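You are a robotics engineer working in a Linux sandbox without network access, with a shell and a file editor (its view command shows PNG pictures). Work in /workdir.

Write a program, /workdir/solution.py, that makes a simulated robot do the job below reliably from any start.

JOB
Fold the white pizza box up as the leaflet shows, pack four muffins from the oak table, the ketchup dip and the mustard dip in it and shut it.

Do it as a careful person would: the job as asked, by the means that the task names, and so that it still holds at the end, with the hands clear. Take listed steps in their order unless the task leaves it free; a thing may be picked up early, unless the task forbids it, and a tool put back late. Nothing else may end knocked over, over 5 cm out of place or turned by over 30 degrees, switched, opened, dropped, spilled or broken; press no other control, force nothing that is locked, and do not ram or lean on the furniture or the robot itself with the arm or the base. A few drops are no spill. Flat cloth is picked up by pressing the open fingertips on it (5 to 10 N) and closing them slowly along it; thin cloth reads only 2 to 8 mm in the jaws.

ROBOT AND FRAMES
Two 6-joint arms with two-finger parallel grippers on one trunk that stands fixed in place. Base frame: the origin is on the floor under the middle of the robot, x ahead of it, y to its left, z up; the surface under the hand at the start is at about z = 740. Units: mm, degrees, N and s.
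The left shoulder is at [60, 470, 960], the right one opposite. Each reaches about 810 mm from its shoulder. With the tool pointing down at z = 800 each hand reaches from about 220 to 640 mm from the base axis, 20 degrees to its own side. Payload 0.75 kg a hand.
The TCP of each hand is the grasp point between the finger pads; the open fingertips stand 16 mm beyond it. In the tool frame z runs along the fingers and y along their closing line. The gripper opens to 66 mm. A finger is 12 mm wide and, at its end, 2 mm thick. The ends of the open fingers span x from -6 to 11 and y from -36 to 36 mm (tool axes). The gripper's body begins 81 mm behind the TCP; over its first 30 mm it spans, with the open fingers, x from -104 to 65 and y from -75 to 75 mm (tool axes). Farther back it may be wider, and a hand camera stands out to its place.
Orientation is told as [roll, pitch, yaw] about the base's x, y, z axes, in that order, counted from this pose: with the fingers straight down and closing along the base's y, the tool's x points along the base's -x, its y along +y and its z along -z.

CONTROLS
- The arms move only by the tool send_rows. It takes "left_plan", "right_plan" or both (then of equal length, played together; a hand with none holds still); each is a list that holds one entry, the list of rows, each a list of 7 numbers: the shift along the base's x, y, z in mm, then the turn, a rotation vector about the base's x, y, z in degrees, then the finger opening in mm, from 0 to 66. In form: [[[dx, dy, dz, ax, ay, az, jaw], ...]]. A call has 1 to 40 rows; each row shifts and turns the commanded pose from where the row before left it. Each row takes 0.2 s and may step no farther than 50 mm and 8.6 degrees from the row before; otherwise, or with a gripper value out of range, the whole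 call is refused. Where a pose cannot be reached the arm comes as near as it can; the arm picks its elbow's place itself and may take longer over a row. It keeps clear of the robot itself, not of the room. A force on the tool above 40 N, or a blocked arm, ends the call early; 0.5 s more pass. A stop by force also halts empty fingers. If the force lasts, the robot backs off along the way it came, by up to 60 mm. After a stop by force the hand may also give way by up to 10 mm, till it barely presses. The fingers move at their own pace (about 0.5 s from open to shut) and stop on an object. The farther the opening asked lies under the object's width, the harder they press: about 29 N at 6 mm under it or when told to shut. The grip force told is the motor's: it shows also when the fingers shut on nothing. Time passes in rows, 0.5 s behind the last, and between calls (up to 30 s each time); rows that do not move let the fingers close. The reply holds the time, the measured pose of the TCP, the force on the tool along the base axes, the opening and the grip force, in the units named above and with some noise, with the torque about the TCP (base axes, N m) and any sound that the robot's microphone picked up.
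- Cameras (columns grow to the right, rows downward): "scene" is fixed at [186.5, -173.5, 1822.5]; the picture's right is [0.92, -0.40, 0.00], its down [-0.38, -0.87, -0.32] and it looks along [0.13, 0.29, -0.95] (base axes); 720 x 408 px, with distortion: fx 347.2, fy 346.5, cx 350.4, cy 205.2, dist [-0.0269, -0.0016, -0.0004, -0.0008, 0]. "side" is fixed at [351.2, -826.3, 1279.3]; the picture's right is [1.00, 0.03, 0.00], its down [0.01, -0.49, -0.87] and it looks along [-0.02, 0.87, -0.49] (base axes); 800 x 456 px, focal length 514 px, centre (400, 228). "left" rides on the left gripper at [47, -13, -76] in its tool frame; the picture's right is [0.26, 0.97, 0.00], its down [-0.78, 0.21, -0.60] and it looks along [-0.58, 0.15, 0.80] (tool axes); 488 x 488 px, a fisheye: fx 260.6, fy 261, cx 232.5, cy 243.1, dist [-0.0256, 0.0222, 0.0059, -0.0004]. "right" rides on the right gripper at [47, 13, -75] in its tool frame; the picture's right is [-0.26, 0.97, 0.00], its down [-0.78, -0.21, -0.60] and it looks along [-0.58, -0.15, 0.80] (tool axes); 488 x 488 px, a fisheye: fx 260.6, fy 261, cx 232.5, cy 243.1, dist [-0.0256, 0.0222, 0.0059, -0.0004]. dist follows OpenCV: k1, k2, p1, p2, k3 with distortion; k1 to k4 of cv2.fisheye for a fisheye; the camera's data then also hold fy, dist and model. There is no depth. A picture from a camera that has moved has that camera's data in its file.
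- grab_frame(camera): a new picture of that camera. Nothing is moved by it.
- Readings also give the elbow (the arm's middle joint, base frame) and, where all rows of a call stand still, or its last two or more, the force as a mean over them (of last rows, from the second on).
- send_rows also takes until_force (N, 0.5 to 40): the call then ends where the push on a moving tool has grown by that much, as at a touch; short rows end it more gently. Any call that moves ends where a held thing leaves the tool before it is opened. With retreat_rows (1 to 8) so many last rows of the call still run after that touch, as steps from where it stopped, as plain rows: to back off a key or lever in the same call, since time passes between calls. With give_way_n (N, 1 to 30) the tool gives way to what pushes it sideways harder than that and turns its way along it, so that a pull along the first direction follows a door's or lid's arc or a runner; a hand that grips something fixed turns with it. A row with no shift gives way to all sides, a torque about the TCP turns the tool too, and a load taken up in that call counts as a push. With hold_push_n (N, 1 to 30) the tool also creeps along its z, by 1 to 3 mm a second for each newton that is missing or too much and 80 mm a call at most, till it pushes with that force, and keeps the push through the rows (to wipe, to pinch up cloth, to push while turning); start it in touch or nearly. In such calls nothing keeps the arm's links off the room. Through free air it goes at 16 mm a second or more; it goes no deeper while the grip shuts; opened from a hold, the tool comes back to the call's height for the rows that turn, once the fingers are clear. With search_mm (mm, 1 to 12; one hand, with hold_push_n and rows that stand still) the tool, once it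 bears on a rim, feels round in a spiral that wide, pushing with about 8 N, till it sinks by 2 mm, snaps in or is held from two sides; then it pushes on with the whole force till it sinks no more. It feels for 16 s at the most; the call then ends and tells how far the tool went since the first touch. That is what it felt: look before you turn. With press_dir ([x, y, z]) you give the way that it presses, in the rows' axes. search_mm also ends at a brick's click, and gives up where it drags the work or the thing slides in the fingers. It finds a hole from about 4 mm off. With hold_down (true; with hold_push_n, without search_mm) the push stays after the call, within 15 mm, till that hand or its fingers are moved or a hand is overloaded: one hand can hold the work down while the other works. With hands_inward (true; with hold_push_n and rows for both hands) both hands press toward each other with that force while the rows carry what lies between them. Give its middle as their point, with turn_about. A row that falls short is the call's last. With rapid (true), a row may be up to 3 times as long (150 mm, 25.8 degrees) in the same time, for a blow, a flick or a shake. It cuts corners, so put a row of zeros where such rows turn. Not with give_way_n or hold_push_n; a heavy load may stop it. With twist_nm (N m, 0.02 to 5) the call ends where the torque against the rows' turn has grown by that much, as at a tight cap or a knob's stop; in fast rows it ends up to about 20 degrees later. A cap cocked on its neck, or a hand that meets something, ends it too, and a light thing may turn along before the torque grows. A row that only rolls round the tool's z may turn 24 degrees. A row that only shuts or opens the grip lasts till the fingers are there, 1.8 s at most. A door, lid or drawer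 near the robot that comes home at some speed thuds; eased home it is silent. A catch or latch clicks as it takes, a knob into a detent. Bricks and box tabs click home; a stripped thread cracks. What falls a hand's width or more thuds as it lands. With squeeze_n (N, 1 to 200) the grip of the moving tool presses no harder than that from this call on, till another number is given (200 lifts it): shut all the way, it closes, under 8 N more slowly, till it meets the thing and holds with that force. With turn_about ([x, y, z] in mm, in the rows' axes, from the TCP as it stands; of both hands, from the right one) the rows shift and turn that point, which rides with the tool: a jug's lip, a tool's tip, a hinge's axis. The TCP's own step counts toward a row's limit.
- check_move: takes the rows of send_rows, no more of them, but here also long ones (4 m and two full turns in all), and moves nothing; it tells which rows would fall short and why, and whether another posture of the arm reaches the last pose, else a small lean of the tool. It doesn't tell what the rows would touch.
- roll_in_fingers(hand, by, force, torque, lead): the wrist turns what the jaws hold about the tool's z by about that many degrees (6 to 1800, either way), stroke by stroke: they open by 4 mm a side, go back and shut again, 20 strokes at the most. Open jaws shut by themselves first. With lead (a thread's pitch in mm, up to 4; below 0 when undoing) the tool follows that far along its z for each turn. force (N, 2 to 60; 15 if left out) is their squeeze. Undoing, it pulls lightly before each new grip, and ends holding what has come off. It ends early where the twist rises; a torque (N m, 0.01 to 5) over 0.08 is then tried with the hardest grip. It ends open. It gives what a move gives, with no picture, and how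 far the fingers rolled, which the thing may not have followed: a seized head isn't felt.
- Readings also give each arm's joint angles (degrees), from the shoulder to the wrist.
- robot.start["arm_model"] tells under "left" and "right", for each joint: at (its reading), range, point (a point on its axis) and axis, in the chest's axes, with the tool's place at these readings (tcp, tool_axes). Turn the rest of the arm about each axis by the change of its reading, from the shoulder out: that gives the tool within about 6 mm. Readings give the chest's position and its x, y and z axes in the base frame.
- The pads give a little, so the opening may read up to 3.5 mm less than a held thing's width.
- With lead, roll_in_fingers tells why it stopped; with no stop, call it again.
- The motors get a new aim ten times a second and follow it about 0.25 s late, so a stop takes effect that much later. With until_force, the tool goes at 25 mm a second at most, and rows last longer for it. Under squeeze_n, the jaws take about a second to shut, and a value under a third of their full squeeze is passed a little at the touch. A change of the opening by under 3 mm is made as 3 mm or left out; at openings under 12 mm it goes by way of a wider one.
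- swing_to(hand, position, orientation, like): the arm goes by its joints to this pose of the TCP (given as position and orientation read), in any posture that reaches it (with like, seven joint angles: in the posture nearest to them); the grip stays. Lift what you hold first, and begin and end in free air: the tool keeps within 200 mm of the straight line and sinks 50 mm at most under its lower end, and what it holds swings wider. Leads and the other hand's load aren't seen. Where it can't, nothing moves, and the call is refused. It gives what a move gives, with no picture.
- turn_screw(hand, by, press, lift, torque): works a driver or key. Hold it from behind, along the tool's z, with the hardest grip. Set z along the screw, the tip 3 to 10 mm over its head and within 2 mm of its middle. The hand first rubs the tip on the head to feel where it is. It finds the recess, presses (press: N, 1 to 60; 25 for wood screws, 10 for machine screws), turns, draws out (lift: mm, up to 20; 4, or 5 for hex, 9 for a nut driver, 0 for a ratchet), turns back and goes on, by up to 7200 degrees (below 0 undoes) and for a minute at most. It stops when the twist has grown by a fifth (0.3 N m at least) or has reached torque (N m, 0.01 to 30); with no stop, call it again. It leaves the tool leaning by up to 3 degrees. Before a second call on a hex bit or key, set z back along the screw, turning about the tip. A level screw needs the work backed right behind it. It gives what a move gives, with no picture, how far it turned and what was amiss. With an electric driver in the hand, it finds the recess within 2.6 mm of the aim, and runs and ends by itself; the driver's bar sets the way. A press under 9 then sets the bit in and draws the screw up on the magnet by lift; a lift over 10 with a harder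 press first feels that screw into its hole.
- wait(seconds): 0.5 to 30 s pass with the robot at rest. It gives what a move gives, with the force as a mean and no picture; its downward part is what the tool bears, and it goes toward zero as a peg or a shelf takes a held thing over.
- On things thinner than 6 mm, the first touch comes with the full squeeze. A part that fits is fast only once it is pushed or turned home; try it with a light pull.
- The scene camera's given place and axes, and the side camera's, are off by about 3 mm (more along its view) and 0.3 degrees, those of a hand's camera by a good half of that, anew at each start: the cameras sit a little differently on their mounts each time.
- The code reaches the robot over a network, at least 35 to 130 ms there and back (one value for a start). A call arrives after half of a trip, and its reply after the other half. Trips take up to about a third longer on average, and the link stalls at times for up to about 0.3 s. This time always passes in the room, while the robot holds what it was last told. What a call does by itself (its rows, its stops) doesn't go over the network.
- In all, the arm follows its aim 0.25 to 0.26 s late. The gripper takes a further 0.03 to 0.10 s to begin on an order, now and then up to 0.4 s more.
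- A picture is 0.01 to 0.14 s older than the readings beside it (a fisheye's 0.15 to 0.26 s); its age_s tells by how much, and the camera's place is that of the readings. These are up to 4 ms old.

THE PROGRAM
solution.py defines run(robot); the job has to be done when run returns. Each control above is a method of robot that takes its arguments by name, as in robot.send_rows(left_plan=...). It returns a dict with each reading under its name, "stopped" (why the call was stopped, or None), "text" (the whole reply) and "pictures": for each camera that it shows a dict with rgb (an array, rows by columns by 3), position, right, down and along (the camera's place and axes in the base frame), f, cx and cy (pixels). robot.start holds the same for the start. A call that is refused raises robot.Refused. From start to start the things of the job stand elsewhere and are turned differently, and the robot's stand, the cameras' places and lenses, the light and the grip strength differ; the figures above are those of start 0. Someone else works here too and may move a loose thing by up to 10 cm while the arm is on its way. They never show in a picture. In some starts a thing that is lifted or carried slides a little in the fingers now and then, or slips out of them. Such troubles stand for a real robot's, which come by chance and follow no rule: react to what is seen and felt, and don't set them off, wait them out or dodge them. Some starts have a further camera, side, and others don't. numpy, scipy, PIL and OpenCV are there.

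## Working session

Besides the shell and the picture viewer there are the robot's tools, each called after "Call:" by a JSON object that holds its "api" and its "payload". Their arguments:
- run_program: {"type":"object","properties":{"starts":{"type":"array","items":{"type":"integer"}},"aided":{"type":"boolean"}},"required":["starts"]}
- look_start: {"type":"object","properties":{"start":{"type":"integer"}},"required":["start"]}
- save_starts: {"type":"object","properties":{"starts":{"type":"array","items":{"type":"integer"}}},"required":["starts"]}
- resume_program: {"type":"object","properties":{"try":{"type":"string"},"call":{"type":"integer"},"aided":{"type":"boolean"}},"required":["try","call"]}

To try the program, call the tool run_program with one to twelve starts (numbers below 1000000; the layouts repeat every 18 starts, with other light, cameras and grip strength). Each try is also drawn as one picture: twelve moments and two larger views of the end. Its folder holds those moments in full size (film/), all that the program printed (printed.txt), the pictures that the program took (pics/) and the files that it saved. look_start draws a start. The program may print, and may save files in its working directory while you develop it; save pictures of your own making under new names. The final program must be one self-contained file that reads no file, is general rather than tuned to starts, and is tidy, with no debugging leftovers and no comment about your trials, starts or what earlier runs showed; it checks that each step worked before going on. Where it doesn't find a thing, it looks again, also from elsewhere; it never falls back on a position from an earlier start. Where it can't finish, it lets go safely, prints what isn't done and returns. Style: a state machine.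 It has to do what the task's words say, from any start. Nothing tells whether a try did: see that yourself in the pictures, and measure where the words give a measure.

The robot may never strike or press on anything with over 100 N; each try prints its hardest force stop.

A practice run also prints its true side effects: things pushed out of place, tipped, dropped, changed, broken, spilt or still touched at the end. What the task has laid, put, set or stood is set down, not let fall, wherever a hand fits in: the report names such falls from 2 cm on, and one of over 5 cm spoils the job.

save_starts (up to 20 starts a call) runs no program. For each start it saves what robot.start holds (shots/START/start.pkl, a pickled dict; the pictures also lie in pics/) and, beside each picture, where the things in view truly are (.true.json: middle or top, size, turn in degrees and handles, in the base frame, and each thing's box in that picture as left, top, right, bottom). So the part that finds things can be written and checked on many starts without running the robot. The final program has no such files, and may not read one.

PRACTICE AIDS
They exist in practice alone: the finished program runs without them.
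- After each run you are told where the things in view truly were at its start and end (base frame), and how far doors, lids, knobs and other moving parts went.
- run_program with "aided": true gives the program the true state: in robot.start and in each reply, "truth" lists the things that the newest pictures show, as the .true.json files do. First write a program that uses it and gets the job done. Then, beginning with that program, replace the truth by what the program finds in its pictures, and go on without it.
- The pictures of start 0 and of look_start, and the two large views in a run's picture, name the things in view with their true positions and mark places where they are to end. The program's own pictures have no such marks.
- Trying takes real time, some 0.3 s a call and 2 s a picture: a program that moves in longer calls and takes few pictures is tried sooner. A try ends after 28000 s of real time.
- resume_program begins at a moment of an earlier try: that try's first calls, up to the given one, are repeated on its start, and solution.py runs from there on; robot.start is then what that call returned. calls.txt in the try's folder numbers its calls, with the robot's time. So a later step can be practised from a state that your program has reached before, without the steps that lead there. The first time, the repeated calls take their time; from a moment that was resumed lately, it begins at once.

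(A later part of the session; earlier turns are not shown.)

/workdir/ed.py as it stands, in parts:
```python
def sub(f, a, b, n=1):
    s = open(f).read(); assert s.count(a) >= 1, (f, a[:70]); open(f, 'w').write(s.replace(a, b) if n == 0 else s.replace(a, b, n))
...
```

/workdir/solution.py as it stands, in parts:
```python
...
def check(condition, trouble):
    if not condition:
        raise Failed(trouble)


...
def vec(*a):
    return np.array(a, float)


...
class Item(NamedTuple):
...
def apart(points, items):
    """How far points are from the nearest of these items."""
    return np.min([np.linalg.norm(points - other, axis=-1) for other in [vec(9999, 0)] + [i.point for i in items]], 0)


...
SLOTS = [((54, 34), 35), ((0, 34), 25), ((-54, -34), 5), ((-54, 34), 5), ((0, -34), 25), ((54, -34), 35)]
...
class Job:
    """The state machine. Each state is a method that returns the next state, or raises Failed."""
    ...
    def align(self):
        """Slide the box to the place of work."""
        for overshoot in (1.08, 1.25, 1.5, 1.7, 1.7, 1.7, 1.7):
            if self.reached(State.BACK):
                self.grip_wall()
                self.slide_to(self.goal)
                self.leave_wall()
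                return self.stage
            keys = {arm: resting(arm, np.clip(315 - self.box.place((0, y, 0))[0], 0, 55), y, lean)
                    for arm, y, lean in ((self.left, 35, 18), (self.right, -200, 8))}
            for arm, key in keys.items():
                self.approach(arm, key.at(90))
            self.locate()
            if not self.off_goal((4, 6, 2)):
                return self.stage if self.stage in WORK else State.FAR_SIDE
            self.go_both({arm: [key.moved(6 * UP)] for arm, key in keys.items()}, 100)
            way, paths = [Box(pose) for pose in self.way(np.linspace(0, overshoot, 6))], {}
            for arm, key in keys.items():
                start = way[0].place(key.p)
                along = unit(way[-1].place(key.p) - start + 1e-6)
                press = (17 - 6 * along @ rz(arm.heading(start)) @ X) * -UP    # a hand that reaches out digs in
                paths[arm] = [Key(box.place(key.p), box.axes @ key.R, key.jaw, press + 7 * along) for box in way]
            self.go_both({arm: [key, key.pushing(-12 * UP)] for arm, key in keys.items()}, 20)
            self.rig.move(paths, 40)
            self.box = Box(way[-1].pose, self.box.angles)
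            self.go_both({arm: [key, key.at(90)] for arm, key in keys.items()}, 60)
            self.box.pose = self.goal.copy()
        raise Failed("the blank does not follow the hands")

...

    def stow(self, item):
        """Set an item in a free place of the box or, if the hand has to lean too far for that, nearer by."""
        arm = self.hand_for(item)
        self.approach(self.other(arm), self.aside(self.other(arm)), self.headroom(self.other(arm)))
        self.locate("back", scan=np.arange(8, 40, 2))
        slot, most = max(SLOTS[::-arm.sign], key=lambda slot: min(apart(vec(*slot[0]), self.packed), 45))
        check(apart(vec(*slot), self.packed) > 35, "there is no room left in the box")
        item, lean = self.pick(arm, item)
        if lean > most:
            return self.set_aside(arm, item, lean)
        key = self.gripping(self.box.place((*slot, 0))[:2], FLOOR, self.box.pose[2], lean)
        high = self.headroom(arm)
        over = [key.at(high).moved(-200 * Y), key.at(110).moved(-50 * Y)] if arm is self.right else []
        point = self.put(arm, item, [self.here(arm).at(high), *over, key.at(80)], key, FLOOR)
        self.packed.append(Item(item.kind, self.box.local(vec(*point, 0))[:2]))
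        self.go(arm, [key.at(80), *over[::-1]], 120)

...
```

View /workdir/tmp/m.png

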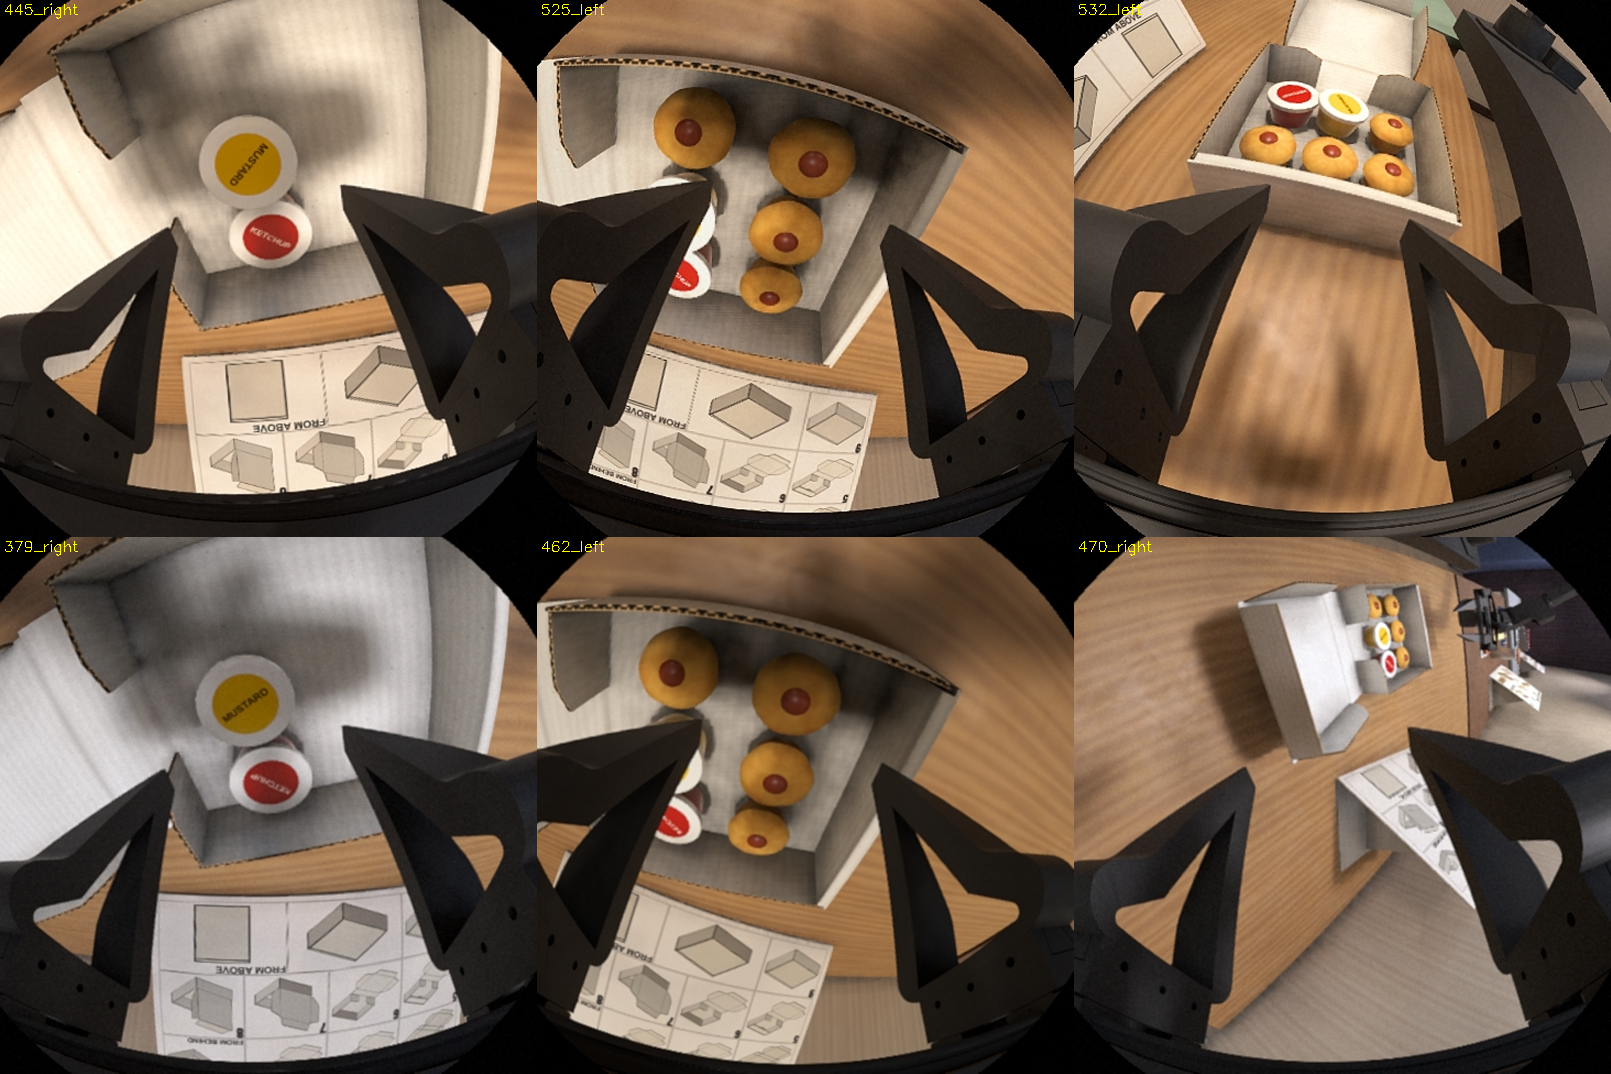

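```bash
cd /workdir && cat mk2.sh; cat src2/x_dev.py; cat ed.py
```

```text
#!/bin/bash
# mk2.sh ['python settings'] [st_N.pkl] : dev build;  mk2.sh final : the finished program
cd /workdir
if [ "$1" = final ]; then cat src2/[a-w]_*.py > solution.py; else
cat src2/[a-x]_*.py > solution.py; echo "$1" >> solution.py
[ -n "$2" ] && echo "RESUME = '$(base64 -w0 $2)'" >> solution.py; fi
python3 -m py_compile solution.py


# ---- development only
import pickle, base64, sys, time
np.set_printoptions(precision=1, suppress=True, linewidth=220)
LOG = open('log.txt', 'w')
def say(*a): print(re.sub(r' +', ' ', ' '.join(map(str, a))).replace('[ ', '[').replace('. ', ' ').replace('.]', ']'), file=LOG, flush=True)
TRUE = {'left side': ('side', 1), 'right side': ('side', -1), 'left front ear': ('ear', 1, 1), 'left back ear': ('ear', 1, -1), 'right front ear': ('ear', -1, 1),
        'right back ear': ('ear', -1, -1), 'front wall': 'front', 'wall top': 'rim', 'inner wall': 'inner', 'back wall': 'back', 'lid': 'lid', 'lid flap': 'flap',
        'left lid wing': ('wing', 1), 'right lid wing': ('wing', -1)}
def short(n): return n if isinstance(n, str) else n[0] + 'FN'[n[1] < 0] + ('fb'[n[2] < 0] if len(n) > 2 else '')
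class Spy:
    def __init__(s, robot): s.robot = robot; s.start = robot.start; s.Refused = robot.Refused; s.n = 0; s.angles = {}; s.shown = {}; s.box = None; s.things = []; s.t = 0; s.job = None; s.told = None
    def __getattr__(s, name):
        def call(**k):
            if s.n + 1 in DROP and name == 'send_rows':
                for key in k:
                    if key.endswith('_plan'):
                        k[key] = [[list(r) for r in k[key][0]]]
                        for r in k[key][0][DROP[s.n + 1]:DROP[s.n + 1] + 4]: r[6] = 60
            r = getattr(s.robot, name)(**k); s.n += 1; s.t = r.get('time_s', s.t); s.last = r
            if name == 'check_move': return r
            if r.get('truth') is not None:
                s.things = [(t['name'][:4], *t['centre'], t['tilt']) for t in r['truth'] if t['name'] == 'muffin' or 'dip' in t['name']]
            for t in r.get('truth') or []:
                if 'now' in t and t['name'][16:] in TRUE and t['name'].startswith('white'): s.angles[TRUE[t['name'][16:]]] = t['now']
                if t['name'] == 'white pizza box': s.box = vec(*t['centre'][:2], t['yaw'] % 360 - 180, t['tilt'])
            for l in r['text'].split('\n'):
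                if name != 'grab_frame' and l and not re.match('time_s|left_|right_|chest|stopped|stops so far|.*joints allow', l): say('   >>', s.n, l[:160])
            if r.get('stopped'): say('   STOP', s.n, r['stopped'][:150])
            if name != 'grab_frame' and s.job and s.job.state.name in VERBOSE: s.tell(name[:4], [a for a in s.job.arms if a.name + '_plan' in k], r)
            return r
        return call
    def news(s):
        d = {short(k): v for k, v in s.angles.items() if abs(v - s.shown.get(k, 0)) > 1.5}
        s.shown.update({k: v for k, v in s.angles.items() if short(k) in d})
        out = ' '.join('%s=%.0f' % kv for kv in d.items())
        if s.box is not None and (s.told is None or np.abs(s.box - s.told).max() > 1.5): s.told = s.box; out += ' box %s' % s.box
        return out
    def tell(s, tag, arms, r):
        out = ''
        for a in arms:
            b = Arm.__new__(Arm); b.__dict__.update(a.__dict__); b.read(r); B = s.job.box
            out += ' %s %s off %s w%.1f f%.0f F%s' % (a.name[0], B.local(a.pose(a.aim)[0]).round(), (b.pose()[0] - a.pose(a.aim)[0]) @ B.axes, b.width, b.grip, (vec(*r[a.name + '_force']) @ B.axes).round())
        f = sys._getframe(); line = 0
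        while f:
            if f.f_code.co_name == s.job.state.name.lower() or f.f_code.co_name in ('fold_side', 'bend', 'pick', 'put', 'stow', 'close_lid', 'tuck_flap'): line = line or f.f_lineno
            f = f.f_back
        if arms or tag == 'wait': say('  ', s.n, 'L%d' % line, out, s.news())
VERBOSE, UNTIL, RESUME, DROP = (), None, None, {}
def run(robot):
    spy = Spy(robot)
    if RESUME:
        job = Job.__new__(Job); d, rig, arms, spy.n, first = pickle.loads(base64.b64decode(RESUME)); job.__dict__.update(d)
        job.rig = Rig.__new__(Rig); job.rig.__dict__.update(rig); job.rig.robot = spy
        job.left, job.right = job.arms = job.rig.arms = [Arm.__new__(Arm) for a in arms]
        for a, d in zip(job.arms, arms): a.__dict__.update(d)
        job.box = Box(*job.box); job.stage = State[job.stage]; job.failures = Counter({State[k]: v for k, v in job.failures.items()})
        job.items = [Item(*i) for i in job.items]; job.packed = [Item(*i) for i in job.packed]
        if job.table: t = Table.__new__(Table); t.corner = job.table[0]; t.distance = cv2.imdecode(job.table[1], 0).astype(float); job.table = t
        Job.first = State[first]
    else: job = Job(spy)
    spy.job = job; job.state = State.CALIBRATE
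    def keep(state):
        d = {k: v for k, v in job.__dict__.items() if k not in ('rig', 'left', 'right', 'arms', 'state') and not callable(v)}
        d.update(box=(job.box.pose, job.box.angles), stage=job.stage.name, failures={k.name: v for k, v in job.failures.items()}, items=[tuple(i) for i in job.items], packed=[tuple(i) for i in job.packed],
                 table=job.table and (job.table.corner, cv2.imencode('.png', job.table.distance.clip(0, 60).astype(np.uint8))[1]))
        pickle.dump((d, {k: v for k, v in job.rig.__dict__.items() if k not in ('robot', 'arms', 'look')}, [a.__dict__ for a in job.arms], spy.n, state.name), open('st_%d.pkl' % spy.n, 'wb'))
    def wrap(state):
        f = getattr(job, state.name.lower())
        def g():
            if state.name == UNTIL: keep(state); say('UNTIL', spy.n); return State.DONE
            job.state = state; keep(state); say('==', state.name, 'call', spy.n, 't', round(spy.t), spy.news())
            try: out = f()
            except Failed as e: say('!! FAILED', spy.n, e, spy.news()); raise
            if state.name == 'CALIBRATE': say('   pose', job.box.pose, spy.box)
            if state.name == 'PACK': say('   packed', [(i.kind[:4], *i.point.round().astype(int).tolist()) for i in job.packed])
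            if state.name in ('SURVEY', 'CLEAR'): say('   goal', job.goal, [(i.kind[:4], *i.point.round().astype(int).tolist()) for i in job.items])
            return out
        setattr(job, state.name.lower(), g)
    for state in ORDER[:-1]: wrap(state)
    if RESUME and Job.first is not State.CALIBRATE:
        real = job.calibrate
        def once(): job.calibrate = real; return Job.first
        job.calibrate = once
    seen = []; look = job.rig.look
    def looked(arm=None):
        v = look(arm); seen.append((spy.n, arm.name if arm else 'scene', v.R, v.p, arm and v.width, job.box.pose.copy(), dict(job.box.angles), spy.box, dict(spy.angles), spy.things)); pickle.dump(seen, open('views.pkl', 'wb')); return v
    job.rig.look = looked
    match = Box.match
    def matched(box, views, reach=2.0):
        out = match(box, views, reach); f = sys._getframe(1)
        f = f.f_back
        if f.f_code.co_name in ('locate', 'find_box'):
            free = f.f_locals.get('free', ())
            say('   fit', spy.n, box.pose, 'd', box.pose - spy.box[:3] if spy.box is not None else '', *['%s %.1f/%s' % (short(n), box.angles[n], spy.angles.get(n)) for n in free], *['%d/%d' % match(box, [v], reach) for v in views])
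        return out
    Box.match = matched
    t0 = time.time()
    try: job.run()
    except Exception: say('!! CRASH', __import__('traceback').format_exc())
    say('END', spy.n, round(spy.t), 's; real', round(time.time() - t0), spy.news(), [(n, *job.box.local(vec(x, y, z)).round().astype(int).tolist(), t) for n, x, y, z, t in spy.things])
def sub(f, a, b, n=1):
    s = open(f).read(); assert s.count(a) >= 1, (f, a[:70]); open(f, 'w').write(s.replace(a, b) if n == 0 else s.replace(a, b, n))
def between(f, a, b, new):
    s = open(f).read(); i = s.index(a); j = s.index(b, i + 1); open(f, 'w').write(s[:i] + new + s[j:])
A, B, C, D, R, K, G, XD = ['/workdir/src2/%s.py' % n for n in ('a_core', 'b_box', 'c_calib', 'd_items', 'e_rig', 'f_keys', 'g_job', 'x_dev')]
```

```bash
cd /workdir && ./mk2.sh 'VERBOSE=("ALIGN","FAR_SIDE"); UNTIL="NEAR_SIDE"' && echo ok
```

```text
ok
```

Call:
{"api": "run_program", "payload": {"starts": [870836,126305,437220,192367], "aided": true}}

```text
start 870836: the program ran to its end; ended at 210 s after 120 calls; force stops 0; side effects: none; picture: runs/095_start870836/film.png
truly, at the start (base frame, mm): white pizza box middle [373.0, -10.0, 741.0], turned -168.0 degrees; muffin middle [585.0, 283.0, 756.0], turned 94.0 degrees; white pizza box inside top [374.0, -12.0, 743.0], turned -168.0 degrees; muffin middle [302.0, 253.0, 756.0], turned -33.0 degrees; muffin middle [389.0, 353.0, 756.0], turned 36.0 degrees; muffin middle [285.0, 335.0, 756.0], turned 7.0 degrees; ketchup dip middle [244.0, -380.0, 755.0], turned 104.0 degrees; mustard dip middle [349.0, -485.0, 755.0], turned -155.0 degrees; white pizza box back wall middle [401.0, -133.0, 741.0], turned to -0.0 degrees (shut 90.0, open 0.0); white pizza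 box right back ear middle [283.0, -156.0, 741.0], turned to 0.0 degrees (shut 90.0, open 0.0); white pizza box right side middle [256.0, -36.0, 741.0], turned to 0.0 degrees (shut 90.0, open 0.0); white pizza box inner wall middle [333.0, 174.0, 741.0], turned to -0.0 degrees (shut 90.0, open 0.0); white pizza box wall top middle [340.0, 143.0, 741.0], turned to -0.0 degrees (shut 90.0, open 0.0); white pizza box left front ear middle [464.0, 135.0, 741.0], turned to -0.0 degrees (shut 90.0, open 0.0); white pizza box front wall middle [346.0, 112.0, 741.0], turned to -0.0 degrees (shut 90.0, open 0.0); white pizza box lid middle [427.0, -250.0, 741.0], turned to 0.0 degrees (shut 90.0, open 0.0)
truly, at the end (base frame, mm): white pizza box middle [403.0, 7.0, 741.0], turned -179.0 degrees; muffin middle [324.0, 419.0, 756.0], turned 0.0 degrees; white pizza box inside top [403.0, 5.0, 743.0], turned -179.0 degrees; muffin middle [285.0, 335.0, 756.0], turned 7.0 degrees; muffin middle [389.0, 353.0, 756.0], turned 36.0 degrees; ketchup dip middle [244.0, -380.0, 755.0], turned 104.0 degrees; mustard dip middle [349.0, -485.0, 755.0], turned -155.0 degrees; muffin middle [585.0, 283.0, 756.0], turned 94.0 degrees; white pizza box left front ear middle [501.0, 130.0, 770.0], turned to -13.8 degrees (shut 90.0, open 0.0); white pizza box left side middle [496.0, 8.0, 770.0], turned to 87.8 degrees (shut 90.0, open 0.0); white pizza box right side middle [283.0, 6.0, 742.0], turned to 0.2 degrees (shut 90.0, open 0.0); white pizza box front wall middle [402.0, 132.0, 742.0], turned to 0.0 degrees (shut 90.0, open 0.0); white pizza box right front ear middle [282.0, 128.0, 742.0], turned to 0.0 degrees (shut 90.0, open 0.0); white pizza box wall top middle [401.0, 164.0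, 742.0], turned to -0.0 degrees (shut 90.0, open 0.0); white pizza box inner wall middle [401.0, 196.0, 742.0], turned to -0.0 degrees (shut 90.0, open 0.0); leaflet middle [696.0, 0.0, 873.0], turned -106.0 degrees
truly, parts that move: white pizza box back wall turns from 90 (shut) to 0 (open) degrees: -0 at the start, -0 to -0 on the way, 0 at the end; white pizza box right back ear turns from 90 (shut) to 0 (open) degrees: 0 at the start, 0 to 0.2 on the way, 0.2 at the end; white pizza box right side turns from 90 (shut) to 0 (open) degrees: 0 at the start, 0 to 0.2 on the way, 0.2 at the end; white pizza box inner wall turns from 90 (shut) to 0 (open) degrees: -0 at the start, -0 to -0 on the way, -0 at the end; white pizza box wall top turns from 90 (shut) to 0 (open) degrees: -0 at the start, -0 to -0 on the way, -0 at the end; white pizza box left front ear turns from 90 (shut) to 0 (open) degrees: -0 at the start, -29.7 to -0 on the way, -13.8 at the end; white pizza box front wall turns from 90 (shut) to 0 (open) degrees: -0 at the start, -0 to -0 on the way, 0 at the end; white pizza box lid turns from 90 (shut) to 0 (open) degrees: 0 at the start, 0 to 0 on the way, 0 at the end
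The box is folded, packed and shut.

start 126305: the program ran to its end; ended at 186 s after 104 calls; force stops 0; side effects: none; picture: runs/095_start126305/film.png
truly, at the start (base frame, mm): white pizza box middle [457.0, 71.0, 741.0], turned -180.0 degrees; muffin middle [312.0, 313.0, 756.0], turned -53.0 degrees; white pizza box inside top [457.0, 69.0, 743.0], turned -180.0 degrees; muffin middle [704.0, 323.0, 756.0], turned 96.0 degrees; muffin middle [404.0, 383.0, 756.0], turned -13.0 degrees; muffin middle [494.0, 354.0, 756.0], turned 61.0 degrees; ketchup dip middle [364.0, -384.0, 755.0], turned 158.0 degrees; mustard dip middle [603.0, -382.0, 755.0], turned 103.0 degrees; white pizza box right back ear middle [338.0, -52.0, 741.0], turned to 0.0 degrees (shut 90.0, open 0.0); white pizza box right lid wing middle [349.0, -179.0, 741.0], turned to 0.0 degrees (shut 90.0, open 0.0); white pizza box inner wall middle [456.0, 259.0, 741.0], turned to -0.0 degrees (shut 90.0, open 0.0); white pizza box back wall middle [458.0, -54.0, 741.0], turned to -0.0 degrees (shut 90.0, open 0.0); white pizza box wall top middle [456.0, 228.0, 741.0], turned to -0.0 degrees (shut 90.0, open 0.0); white pizza box lid middle [458.0, -174.0, 741.0], turned to 0.0 degrees (shut 90.0, open 0.0); white pizza box right side middle [337.0, 70.0, 741.0], turned to 0.0 degrees (shut 90.0, open 0.0); white pizza box front wall middle [457.0, 196.0, 741.0], turned to -0.0 degrees (shut 90.0, open 0.0)
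truly, at the end (base frame, mm): white pizza box middle [399.0, 15.0, 742.0], turned 180.0 degrees; muffin middle [312.0, 313.0, 756.0], turned -53.0 degrees; white pizza box inside top [399.0, 13.0, 743.0], turned 180.0 degrees; muffin middle [704.0, 323.0, 756.0], turned 96.0 degrees; muffin middle [404.0, 383.0, 756.0], turned -13.0 degrees; muffin middle [494.0, 354.0, 756.0], turned 61.0 degrees; ketchup dip middle [362.0, -451.0, 755.0], turned 146.0 degrees; mustard dip middle [603.0, -382.0, 755.0], turned 103.0 degrees; white pizza box left front ear middle [499.0, 136.0, 770.0], turned to -14.2 degrees (shut 90.0, open 0.0); white pizza box left side middle [492.0, 14.0, 770.0], turned to 87.9 degrees (shut 90.0, open 0.0); white pizza box right side middle [279.0, 15.0, 742.0], turned to 0.2 degrees (shut 90.0, open 0.0); white pizza box front wall middle [399.0, 140.0, 742.0], turned to 0.0 degrees (shut 90.0, open 0.0); white pizza box right front ear middle [279.0, 138.0, 742.0], turned to 0.0 degrees (shut 90.0, open 0.0); white pizza box wall top middle [399.0, 172.0, 742.0], turned to 0.0 degrees (shut 90.0, open 0.0); white pizza box inner wall middle [400.0, 203.0, 742.0], turned to 0.0 degrees (shut 90.0, open 0.0); white pizza box back wall middle [399.0, -111.0, 742.0], turned to -0.0 degrees (shut 90.0, open 0.0)
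truly, parts that move: white pizza box right back ear turns from 90 (shut) to 0 (open) degrees: 0 at the start, 0 to 0.2 on the way, 0.2 at the end; white pizza box right lid wing turns from 90 (shut) to 0 (open) degrees: 0 at the start, 0 to 0.3 on the way, 0.3 at the end; white pizza box inner wall turns from 90 (shut) to 0 (open) degrees: -0 at the start, -0 to -0 on the way, 0 at the end; white pizza box back wall turns from 90 (shut) to 0 (open) degrees: -0 at the start, -0 to -0 on the way, -0 at the end; white pizza box wall top turns from 90 (shut) to 0 (open) degrees: -0 at the start, -0 to -0 on the way, 0 at the end; white pizza box lid turns from 90 (shut) to 0 (open) degrees: 0 at the start, 0 to 0 on the way, 0 at the end; white pizza box right side turns from 90 (shut) to 0 (open) degrees: 0 at the start, 0 to 0.2 on the way, 0.2 at the end; white pizza box front wall turns from 90 (shut) to 0 (open) degrees: -0 at the start, -0 to -0 on the way, 0 at the end
The box is folded, packed and shut.

start 437220: the program ran to its end; ended at 215 s after 118 calls; force stops 0; side effects: none; picture: runs/095_start437220/film.png
truly, at the start (base frame, mm): white pizza box middle [354.0, 143.0, 741.0], turned 165.0 degrees; muffin middle [364.0, 443.0, 756.0], turned 12.0 degrees; white pizza box inside top [353.0, 141.0, 743.0], turned 165.0 degrees; muffin middle [558.0, 417.0, 756.0], turned 88.0 degrees; muffin middle [282.0, 470.0, 756.0], turned -60.0 degrees; muffin middle [441.0, 409.0, 756.0], turned 64.0 degrees; ketchup dip middle [370.0, -350.0, 755.0], turned 75.0 degrees; mustard dip middle [498.0, -168.0, 755.0], turned -37.0 degrees; white pizza box back wall middle [321.0, 22.0, 741.0], turned to -0.0 degrees (shut 90.0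, open 0.0); white pizza box right back ear middle [206.0, 56.0, 741.0], turned to 0.0 degrees (shut 90.0, open 0.0); white pizza box lid middle [289.0, -94.0, 741.0], turned to 0.0 degrees (shut 90.0, open 0.0); white pizza box right lid wing middle [183.0, -69.0, 741.0], turned to 0.0 degrees (shut 90.0, open 0.0); white pizza box left back ear middle [437.0, -7.0, 741.0], turned to 0.0 degrees (shut 90.0, open 0.0); white pizza box right side middle [238.0, 174.0, 741.0], turned to 0.0 degrees (shut 90.0, open 0.0); white pizza box left lid wing middle [394.0, -127.0, 741.0], turned to 0.0 degrees (shut 90.0, open 0.0); white pizza box left side middle [470.0, 111.0, 741.0], turned to 0.0 degrees (shut 90.0, open 0.0)
truly, at the end (base frame, mm): white pizza box middle [398.0, 6.0, 741.0], turned -179.0 degrees; muffin middle [364.0, 443.0, 756.0], turned 12.0 degrees; white pizza box inside top [398.0, 4.0, 743.0], turned -179.0 degrees; muffin middle [558.0, 417.0, 756.0], turned 88.0 degrees; muffin middle [282.0, 470.0, 756.0], turned -60.0 degrees; muffin middle [441.0, 409.0, 756.0], turned 64.0 degrees; ketchup dip middle [368.0, -452.0, 755.0], turned 57.0 degrees; mustard dip middle [579.0, -362.0, 755.0], turned -60.0 degrees; white pizza box left front ear middle [495.0, 130.0, 770.0], turned to -13.3 degrees (shut 90.0, open 0.0); white pizza box left side middle [491.0, 8.0, 770.0], turned to 87.6 degrees (shut 90.0, open 0.0); white pizza box right side middle [278.0, 3.0, 742.0], turned to 0.3 degrees (shut 90.0, open 0.0); white pizza box front wall middle [395.0, 131.0, 742.0], turned to 0.0 degrees (shut 90.0, open 0.0); white pizza box right front ear middle [275.0, 126.0, 742.0], turned to 0.0 degrees (shut 90.0, open 0.0); white pizza box wall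 top middle [394.0, 163.0, 742.0], turned to -0.0 degrees (shut 90.0, open 0.0); white pizza box inner wall middle [394.0, 195.0, 742.0], turned to -0.0 degrees (shut 90.0, open 0.0); white pizza box back wall middle [401.0, -119.0, 742.0], turned to 0.0 degrees (shut 90.0, open 0.0)
truly, parts that move: white pizza box back wall turns from 90 (shut) to 0 (open) degrees: -0 at the start, -0 to 0.1 on the way, 0 at the end; white pizza box right back ear turns from 90 (shut) to 0 (open) degrees: 0 at the start, 0 to 0.2 on the way, 0.2 at the end; white pizza box lid turns from 90 (shut) to 0 (open) degrees: 0 at the start, 0 to 0 on the way, 0 at the end; white pizza box right lid wing turns from 90 (shut) to 0 (open) degrees: 0 at the start, 0 to 0.5 on the way, 0.5 at the end; white pizza box left back ear turns from 90 (shut) to 0 (open) degrees: 0 at the start, 0 to 0.2 on the way, 0.2 at the end; white pizza box right side turns from 90 (shut) to 0 (open) degrees: 0 at the start, 0 to 0.4 on the way, 0.3 at the end; white pizza box left lid wing turns from 90 (shut) to 0 (open) degrees: 0 at the start, 0 to 0.5 on the way, 0.5 at the end; white pizza box left side turns from 90 (shut) to 0 (open) degrees: 0 at the start, 0 to 147 on the way, 87.6 at the end
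The box is folded, packed and shut.

start 192367: the program ran to its end; ended at 204 s after 105 calls; force stops 1, the hardest at 40 N; side effects: none; picture: runs/095_start192367/film.png
truly, at the start (base frame, mm): white pizza box middle [326.0, -14.0, 741.0], turned 169.0 degrees; muffin middle [348.0, 310.0, 756.0], turned 7.0 degrees; white pizza box inside top [326.0, -15.0, 743.0], turned 169.0 degrees; muffin middle [493.0, 322.0, 756.0], turned 79.0 degrees; muffin middle [260.0, 289.0, 756.0], turned -43.0 degrees; muffin middle [420.0, 300.0, 756.0], turned 77.0 degrees; ketchup dip middle [595.0, -409.0, 755.0], turned -39.0 degrees; mustard dip middle [434.0, -567.0, 755.0], turned 48.0 degrees; white pizza box inner wall middle [363.0, 171.0, 741.0], turned to -0.0 degrees (shut 90.0, open 0.0); white pizza box wall top middle [357.0, 140.0, 741.0], turned to -0.0 degrees (shut 90.0, open 0.0); white pizza box left front ear middle [468.0, 83.0, 741.0], turned to -0.0 degrees (shut 90.0, open 0.0); white pizza box front wall middle [351.0, 109.0, 741.0], turned to -0.0 degrees (shut 90.0, open 0.0); white pizza box back wall middle [302.0, -137.0, 741.0], turned to -0.0 degrees (shut 90.0, open 0.0); white pizza box right back ear middle [185.0, -111.0, 741.0], turned to 0.0 degrees (shut 90.0, open 0.0); white pizza box right side middle [208.0, 10.0, 741.0], turned to -0.0 degrees (shut 90.0, open 0.0); white pizza box right front ear middle [233.0, 130.0, 741.0], turned to -0.0 degrees (shut 90.0, open 0.0)
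truly, at the end (base frame, mm): white pizza box middle [402.0, 3.0, 741.0], turned 178.0 degrees; muffin middle [348.0, 310.0, 756.0], turned 7.0 degrees; white pizza box inside top [402.0, 1.0, 743.0], turned 178.0 degrees; muffin middle [493.0, 322.0, 756.0], turned 79.0 degrees; muffin middle [260.0, 289.0, 756.0], turned -43.0 degrees; muffin middle [420.0, 300.0, 756.0], turned 77.0 degrees; ketchup dip middle [595.0, -409.0, 755.0], turned -39.0 degrees; mustard dip middle [434.0, -567.0, 755.0], turned 48.0 degrees; white pizza box left front ear middle [504.0, 122.0, 770.0], turned to -13.0 degrees (shut 90.0, open 0.0); white pizza box left side middle [495.0, 1.0, 770.0], turned to 87.5 degrees (shut 90.0, open 0.0); white pizza box right side middle [282.0, 6.0, 742.0], turned to 0.1 degrees (shut 90.0, open 0.0); white pizza box front wall middle [405.0, 128.0, 742.0], turned to 0.0 degrees (shut 90.0, open 0.0); white pizza box right front ear middle [285.0, 129.0, 742.0], turned to 0.1 degrees (shut 90.0, open 0.0); white pizza box wall top middle [406.0, 160.0, 742.0], turned to 0.0 degrees (shut 90.0, open 0.0); white pizza box inner wall middle [407.0, 192.0, 742.0], turned to 0.0 degrees (shut 90.0, open 0.0); white pizza box back wall middle [398.0, -122.0, 742.0], turned to 0.0 degrees (shut 90.0, open 0.0)
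truly, parts that move: white pizza box inner wall turns from 90 (shut) to 0 (open) degrees: -0 at the start, -0 to -0 on the way, 0 at the end; white pizza box wall top turns from 90 (shut) to 0 (open) degrees: -0 at the start, -0 to -0 on the way, 0 at the end; white pizza box left front ear turns from 90 (shut) to 0 (open) degrees: -0 at the start, -27.9 to 0.1 on the way, -13 at the end; white pizza box front wall turns from 90 (shut) to 0 (open) degrees: -0 at the start, -0 to 0.1 on the way, 0 at the end; white pizza box back wall turns from 90 (shut) to 0 (open) degrees: -0 at the start, -0 to -0 on the way, 0 at the end; white pizza box right back ear turns from 90 (shut) to 0 (open) degrees: 0 at the start, 0 to 0 on the way, 0 at the end; white pizza box right side turns from 90 (shut) to 0 (open) degrees: -0 at the start, -0 to 0.1 on the way, 0.1 at the end; white pizza box right front ear turns from 90 (shut) to 0 (open) degrees: -0 at the start, -0 to 0.1 on the way, 0.1 at the end
The box is folded, packed and shut.
```

```bash
cd /workdir && ./mk2.sh final && cmp solution.py tmp/final_092.py && for d in runs/095*; do echo "## $d"; grep -E "^==|fit|goal|pose" $d/log.txt | cut -c1-130; grep -B4 -A3 STOP $d/log.txt | cut -c1-260; done
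```

```text
## runs/095_start126305
== CALIBRATE call 0 t 0 
 fit 3 [451.9 71.7 0.3] d [-5.1 0.7 0.3] 434/438
 pose [457 70.7 0.3] [457 71 0 0]
== SURVEY call 30 t 61 box [457 71 0 0]
 goal [400 10 0] [('muff', 311, 313), ('muff', 494, 354), ('muff', 404, 382), ('muff', 704, 323), ('ketc', 364, -383), ('must', 60
== CLEAR call 34 t 66 
 goal [400 10 0] [('muff', 311, 313), ('muff', 494, 354), ('muff', 404, 382), ('muff', 704, 323), ('must', 603, -381), ('ketc', 36
== ALIGN call 48 t 85 
 fit 56 [456.9 70.6 0.3] d [-0.1 -0.4 0.3] 188/188 188/191 389/413
 fit 68 [408.2 9.3 -2.2] d [0.2 -0.7 -0.2] 182/182 195/199 393/404
 fit 80 [401 12.8 -0.9] d [-0 -0.2 0.1] 181/181 191/194 391/403
== FAR_SIDE call 80 t 128 
 fit 88 [401.1 12.6 -0.9] d [0.1 -0.4 0.1] sideF 0.3/0.2 185/186 109/109 330/364
 fit 104 [398.8 14.3 -0.1] d [-0.2 -0.7 -0.1] sideF 87.2/87.9 earFf -14.4/-14.2 earFb -10.0/0.1 146/246 105/105 416/471
## runs/095_start192367
== CALIBRATE call 0 t 0 
 fit 3 [329.1 -5.2 -11.4] d [3.1 8.8 -0.4] 319/409
 pose [321.8 -12 -10.9] [326 -14 -11 0]
== SURVEY call 30 t 73 box [326 -14 -11 0]
 goal [400 10 0] [('muff', 254, 291), ('muff', 342, 313), ('muff', 413, 302), ('muff', 485, 324), ('must', 430, -564), ('ketc', 59
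== CLEAR call 36 t 80 
 goal [400 10 0] [('muff', 254, 291), ('muff', 342, 313), ('muff', 413, 302), ('muff', 485, 324), ('must', 430, -564), ('ketc', 59
== ALIGN call 36 t 80 
 fit 44 [321.7 -11.8 -10.9] d [-4.3 2.2 0.1] 180/187 175/178 257/411
 fit 56 [399.9 4 -1.8] d [-4.1 2 0.2] 188/188 197/202 362/367
 STOP 59 stopped in row 6 (left hand): the force on the tool passed its limit at 40 N (the readings are from after the stop); the 
!! FAILED 59 stopped in row 6 (left hand): the force on the tool passed its limit at 40 N (the readings are from after the stop); 
== RECOVER call 59 t 115 
 fit 68 [398.6 5.3 -1.8] d [-4.4 2.3 0.2] 429/432
== SURVEY call 68 t 129 
 goal [400 10 0] [('muff', 413, 302), ('muff', 342, 312), ('muff', 254, 291), ('muff', 486, 324), ('must', 430, -563), ('ketc', 59
== CLEAR call 73 t 133 
 goal [400 10 0] [('muff', 413, 302), ('muff', 342, 312), ('muff', 254, 291), ('muff', 486, 324), ('must', 430, -563), ('ketc', 59
== ALIGN call 73 t 133 
 fit 81 [398.8 5.3 -1.7] d [-4.2 2.3 0.3] 179/179 192/195 374/378
== FAR_SIDE call 81 t 144 
 fit 89 [398.9 5.2 -1.7] d [-4.1 2.2 0.3] sideF 0.6/0.1 184/191 112/112 400/420
 fit 105 [397 5.1 -1.3] d [-5 2.1 0.7] sideF 87.0/87.5 earFf -13.1/-13.0 earFb -12.5/0.0 175/214 112/112 397/416
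 53 L1211 
 fit 56 [399.9 4 -1.8] d [-4.1 2 0.2] 188/188 197/202 362/367
 57 L1214 l [-0 35 9] off [-0.6 0.9 0.6] w51.0 f0 F[-7 8 3] r [-0 -200 8] off [-0.5 0.5 0.6] w50.0 f0 F[3 3 3] 
 58 L1221 l [-0 35 3] off [0.4 -0.5 -0.4] w51.0 f0 F[8 -9 16] r [-0 -200 2] off [-1.8 -0.4 -0.9] w50.1 f0 F[2 2 15] 
 STOP 59 stopped in row 6 (left hand): the force on the tool passed its limit at 40 N (the readings are from after the stop); the commanded pose is now the mea
 59 L1222 l [-1 42 3] off [1.2 -6.2 0 ] w51.0 f0 F[-3 4 6] r [8 -192 2] off [-6.2 -4.3 1 ] w50.0 f0 F[4 3 1] 
!! FAILED 59 stopped in row 6 (left hand): the force on the tool passed its limit at 40 N (the readings are from after the stop); the commanded pose is now the measured one 
== RECOVER call 59 t 115 
## runs/095_start437220
== CALIBRATE call 0 t 0 
 fit 3 [353.8 147.4 -15.2] d [-0.2 4.4 -0.2] 388/433
 pose [355.6 144 -15.2] [354 143 -15 0]
== SURVEY call 30 t 69 box [354 143 -15 0]
 goal [400 10 0] [('muff', 441, 408), ('muff', 364, 441), ('muff', 284, 468), ('muff', 557, 416), ('must', 500, -166), ('ketc', 37
== CLEAR call 34 t 73 
 goal [400 10 0] [('muff', 441, 408), ('muff', 364, 441), ('muff', 284, 468), ('muff', 557, 416), ('must', 581, -360), ('ketc', 36
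== ALIGN call 62 t 114 
 fit 70 [355.6 144 -15.3] d [1.6 1 -0.3] 168/180 190/194 345/400
 fit 82 [397.8 17.4 -3.2] d [1.8 1.4 -0.2] 179/180 191/192 366/378
 fit 94 [402.5 6.6 0.6] d [2.5 1.6 -0.4] 178/180 198/203 377/384
== FAR_SIDE call 94 t 158 
 fit 102 [402.6 6.7 0.8] d [2.6 1.7 -0.2] sideF 0.0/0.2 189/194 116/116 371/408
 fit 118 [400.4 7.5 1.5] d [2.4 1.5 0.5] sideF 87.5/87.6 earFf -14.1/-13.3 earFb -13.2/0.2 152/252 117/117 364/412
## runs/095_start870836
== CALIBRATE call 0 t 0 
 fit 3 [374.5 -13.6 12.5] d [1.5 -3.6 0.5] 434/438
 pose [371.4 -8.4 12.6] [373 -10 12 0]
== SURVEY call 30 t 66 box [373 -10 12 0]
 goal [400 10 0] [('muff', 299, 255), ('muff', 282, 336), ('muff', 581, 285), ('muff', 385, 354), ('ketc', 243, -378), ('must', 34
== CLEAR call 38 t 71 
 goal [400 10 0] [('muff', 282, 336), ('muff', 581, 285), ('muff', 385, 354), ('ketc', 243, -378), ('must', 347, -482), ('muff', 3
== ALIGN call 52 t 94 
 fit 60 [371.5 -8.3 12.6] d [-1.5 1.7 0.6] 177/177 199/200 353/360
 fit 72 [388.3 6.7 4.1] d [-1.7 1.7 0.1] 176/177 183/184 321/334
 fit 84 [394.8 10.2 1 ] d [-2.2 2.2 -0 ] 182/182 192/193 329/346
 fit 96 [402.6 8.7 0.3] d [-2.4 1.7 0.3] 175/175 200/201 337/348
== FAR_SIDE call 96 t 151 
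 fit 104 [402.4 8.7 0.3] d [-2.6 1.7 0.3] sideF -0.0/0.1 188/190 113/113 397/418
 fit 120 [400.3 9.1 0.9] d [-2.7 2.1 -0.1] sideF 87.1/87.8 earFf -15.4/-13.8 earFb -14.0/0.0 195/212 120/120 399/420
```

```bash
cd /workdir && for d in runs/095*; do echo "## $d"; grep -E "^ [0-9]+ L" $d/log.txt | python3 -c "
import sys,re
import numpy as np
for l in sys.stdin:
    out=[]
    for m in re.finditer(r'([lr]) \[.*?F\[([^\]]*)\]',l):
        F=np.array(m.group(2).split(),float)
        if np.linalg.norm(F)>22: out.append('%s %s |%.0f|'%(m.group(1),F.astype(int),np.linalg.norm(F)))
    if out: print(' '.join(l.split()[:2]),*out)
"; done; for s in 870836 126305 437220 192367; do echo "## $s"; awk '{print $1,$2,$4}' runs/093_start$s/calls.txt | sed -n 45,135p | awk '{printf "%s:%s ", $1, substr($3,1,2)}'; echo; done
```

```text
## runs/095_start126305
59 L1222 l [-2 16 21] |26|
71 L1222 r [ -4 -14  20] |25|
90 L1260 r [ 3  5 22] |23|
93 L1269 r [-7 -2 25] |26|
94 L1270 l [28 -6  1] |29| r [-7  2 24] |25|
95 L1272 r [ 1  0 29] |29|
## runs/095_start192367
47 L1222 l [-15   5  20] |25|
91 L1260 r [ 5  9 24] |26|
94 L1269 l [22 -1 15] |27| r [-11  -2  22] |25|
95 L1270 l [29 -7  1] |30| r [-3  8 25] |26|
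96 L1272 r [ 4  8 27] |28|
## runs/095_start437220
104 L1260 r [ 6  7 26] |28|
107 L1269 l [20  2 12] |23| r [-5  6 22] |23|
108 L1270 l [30 -8  2] |31| r [-10  -3  23] |25|
109 L1272 r [ 7  7 31] |33|
## runs/095_start870836
63 L1222 l [-16   9  21] |28|
75 L1222 l [-15   8  19] |25|
87 L1222 l [-15   8  17] |24|
106 L1260 r [ 5  9 25] |27|
109 L1269 l [30 -5 11] |32| r [-11  -2  22] |25|
110 L1270 l [29 -8  2] |30| r [-10  -1  26] |28|
111 L1272 r [ 1  2 28] |28|
## 870836
45:se 46:se 47:se 48:se 49:se 50:wa 51:gr 52:se 53:se 54:sw 55:se 56:sw 57:wa 58:gr 59:gr 60:gr 61:se 62:se 63:se 64:se 65:se 66:sw 67:se 68:sw 69:wa 70:gr 71:gr 72:gr 73:se 74:se 75:se 76:se 77:se 78:sw 79:se 80:sw 81:wa 82:gr 83:gr 84:gr 85:se 86:se 87:se 88:se 89:se 90:sw 91:se 92:sw 93:wa 94:gr 95:gr 96:gr 97:se 98:se 99:se 100:se 101:se 102:se 103:se 104:se 105:se 106:sw 107:sw 108:gr 109:sw 110:sw 111:gr 112:se 113:sw 114:se 115:sw 116:wa 117:gr 118:gr 119:gr 120:se 121:sw 122:se 123:sw 124:wa 125:gr 126:gr 127:gr 128:se 129:se 130:se 131:se 132:se 133:se 134:se 135:se 
## 126305
45:se 46:wa 47:gr 48:se 49:se 50:sw 51:se 52:sw 53:wa 54:gr 55:gr 56:gr 57:se 58:se 59:se 60:se 61:se 62:se 63:se 64:se 65:se 66:sw 67:sw 68:gr 69:sw 70:sw 71:gr 72:se 73:sw 74:se 75:sw 76:wa 77:gr 78:gr 79:gr 80:se 81:se 82:se 83:se 84:se 85:sw 86:se 87:sw 88:wa 89:gr 90:gr 91:gr 92:se 93:sw 94:se 95:sw 96:wa 97:gr 98:gr 99:gr 100:se 101:se 102:se 103:se 104:se 105:se 106:se 107:se 108:se 109:wa 110:se 111:se 112:wa 113:gr 114:gr 115:gr 116:se 117:sw 118:se 119:sw 120:wa 121:gr 122:gr 123:gr 124:se 125:se 126:se 127:se 128:se 129:se 130:se 131:se 132:se 133:wa 134:se 135:se 
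## 437220
45:se 46:wa 47:gr 48:se 49:ch 50:se 51:sw 52:wa 53:gr 54:se 55:se 56:se 57:se 58:se 59:se 60:wa 61:gr 62:se 63:se 64:sw 65:se 66:sw 67:wa 68:gr 69:gr 70:gr 71:se 72:se 73:se 74:se 75:se 76:sw 77:se 78:sw 79:wa 80:gr 81:gr 82:gr 83:se 84:se 85:se 86:se 87:se 88:sw 89:se 90:sw 91:wa 92:gr 93:gr 94:gr 95:se 96:sw 97:se 98:sw 99:wa 100:gr 101:gr 102:gr 103:se 104:se 105:se 106:se 107:se 108:se 109:se 110:se 111:se 112:se 113:se 114:se 115:sw 116:sw 117:gr 118:sw 119:sw 120:gr 121:se 122:sw 123:se 124:sw 125:wa 126:gr 127:gr 128:gr 129:se 130:sw 131:se 132:sw 133:wa 134:gr 135:gr 
## 192367
45:se 46:se 47:se 48:se 49:se 50:sw 51:se 52:sw 53:wa 54:gr 55:gr 56:gr 57:se 58:se 59:se 60:se 61:se 62:se 63:se 64:se 65:se 66:sw 67:sw 68:gr 69:sw 70:sw 71:gr 72:sw 73:gr 74:se 75:sw 76:se 77:sw 78:wa 79:gr 80:gr 81:gr 82:se 83:se 84:se 85:se 86:se 87:sw 88:se 89:sw 90:wa 91:gr 92:gr 93:gr 94:se 95:sw 96:se 97:sw 98:wa 99:gr 100:gr 101:gr 102:se 103:se 104:se 105:se 106:se 107:se 108:se 109:se 110:se 111:wa 112:se 113:se 114:wa 115:gr 116:gr 117:gr 118:se 119:sw 120:se 121:sw 122:wa 123:gr 124:gr 125:gr 126:se 127:se 128:se 129:se 130:se 131:se 132:se 133:se 134:se 135:wa 
```

```bash
cd /workdir && python3 - <<'E'
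from ed import *
sub(G, "press = (17 - 6 * along @", "press = (14 - 4 * along @")
sub(G, "press + 7 * along)", "press + 6 * along)")
sub(G, '''        slot, most = max(SLOTS[::-arm.sign], key=lambda slot: min(apart(vec(*slot[0]), self.packed), 45))
        check(apart(vec(*slot), self.packed) > 35, "there is no room left in the box")
''', '''        slot, most = self.free_slot(arm)
''')
sub(G, '''    def stow(self, item):''', '''    def free_slot(self, arm):
        """This hand's next place in the box, shifted off the items beside it, and the most lean it has room for."""
        (x, y), most = max(SLOTS[::-arm.sign], key=lambda slot: min(apart(vec(*slot[0]), self.packed), 45))
        check(apart(vec(x, y), self.packed) > 35, "there is no room left in the box")
        shifted = [vec(np.clip(x + shift, -56, 56), y) for shift in (0, 2, -2, 4, -4, 6, -6)]
        return max(shifted, key=lambda slot: min(apart(slot, self.packed), 53)), most

    def stow(self, item):''')
E
./mk2.sh final && diff tmp/final_092.py solution.py; awk 'length>120' solution.py | wc -l
python3 - <<'E'
import sys; sys.path.insert(0,'/workdir')
import solution as S, types
for packed in ([], [(54,-34)], [(47,-33)], [(47,-33),(-6,-34),(54,34),(0,34)]):
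    job = types.SimpleNamespace(packed=[S.Item('muffin', S.vec(*p)) for p in packed])
    print(packed, [S.Job.free_slot(job, types.SimpleNamespace(sign=s)) for s in (1,-1)])
E
cp solution.py tmp/final_096.py; cp -r src2 tmp/src2_096
```

```text
1219,1220c1219,1220
<                 press = (17 - 6 * along @ rz(arm.heading(start)) @ X) * -UP    # a hand that reaches out digs in
<                 paths[arm] = [Key(box.place(key.p), box.axes @ key.R, key.jaw, press + 7 * along) for box in way]
---
>                 press = (14 - 4 * along @ rz(arm.heading(start)) @ X) * -UP    # a hand that reaches out digs in
>                 paths[arm] = [Key(box.place(key.p), box.axes @ key.R, key.jaw, press + 6 * along) for box in way]
1581a1582,1588
>     def free_slot(self, arm):
>         """This hand's next place in the box, shifted off the items beside it, and the most lean it has room for."""
>         (x, y), most = max(SLOTS[::-arm.sign], key=lambda slot: min(apart(vec(*slot[0]), self.packed), 45))
>         check(apart(vec(x, y), self.packed) > 35, "there is no room left in the box")
>         shifted = [vec(np.clip(x + shift, -56, 56), y) for shift in (0, 2, -2, 4, -4, 6, -6)]
>         return max(shifted, key=lambda slot: min(apart(slot, self.packed), 53)), most
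> 
1587,1588c1594
<         slot, most = max(SLOTS[::-arm.sign], key=lambda slot: min(apart(vec(*slot[0]), self.packed), 45))
<         check(apart(vec(*slot), self.packed) > 35, "there is no room left in the box")
---
>         slot, most = self.free_slot(arm)
0
[] [(array([ 54., -34.]), 35), (array([54., 34.]), 35)]
[(54, -34)] [(array([  0., -34.]), 25), (array([54., 34.]), 35)]
[(47, -33)] [(array([ -6., -34.]), 25), (array([54., 34.]), 35)]
[(47, -33), (-6, -34), (54, 34), (0, 34)] [(array([-54.,  34.]), 5), (array([-56., -34.]), 5)]
```

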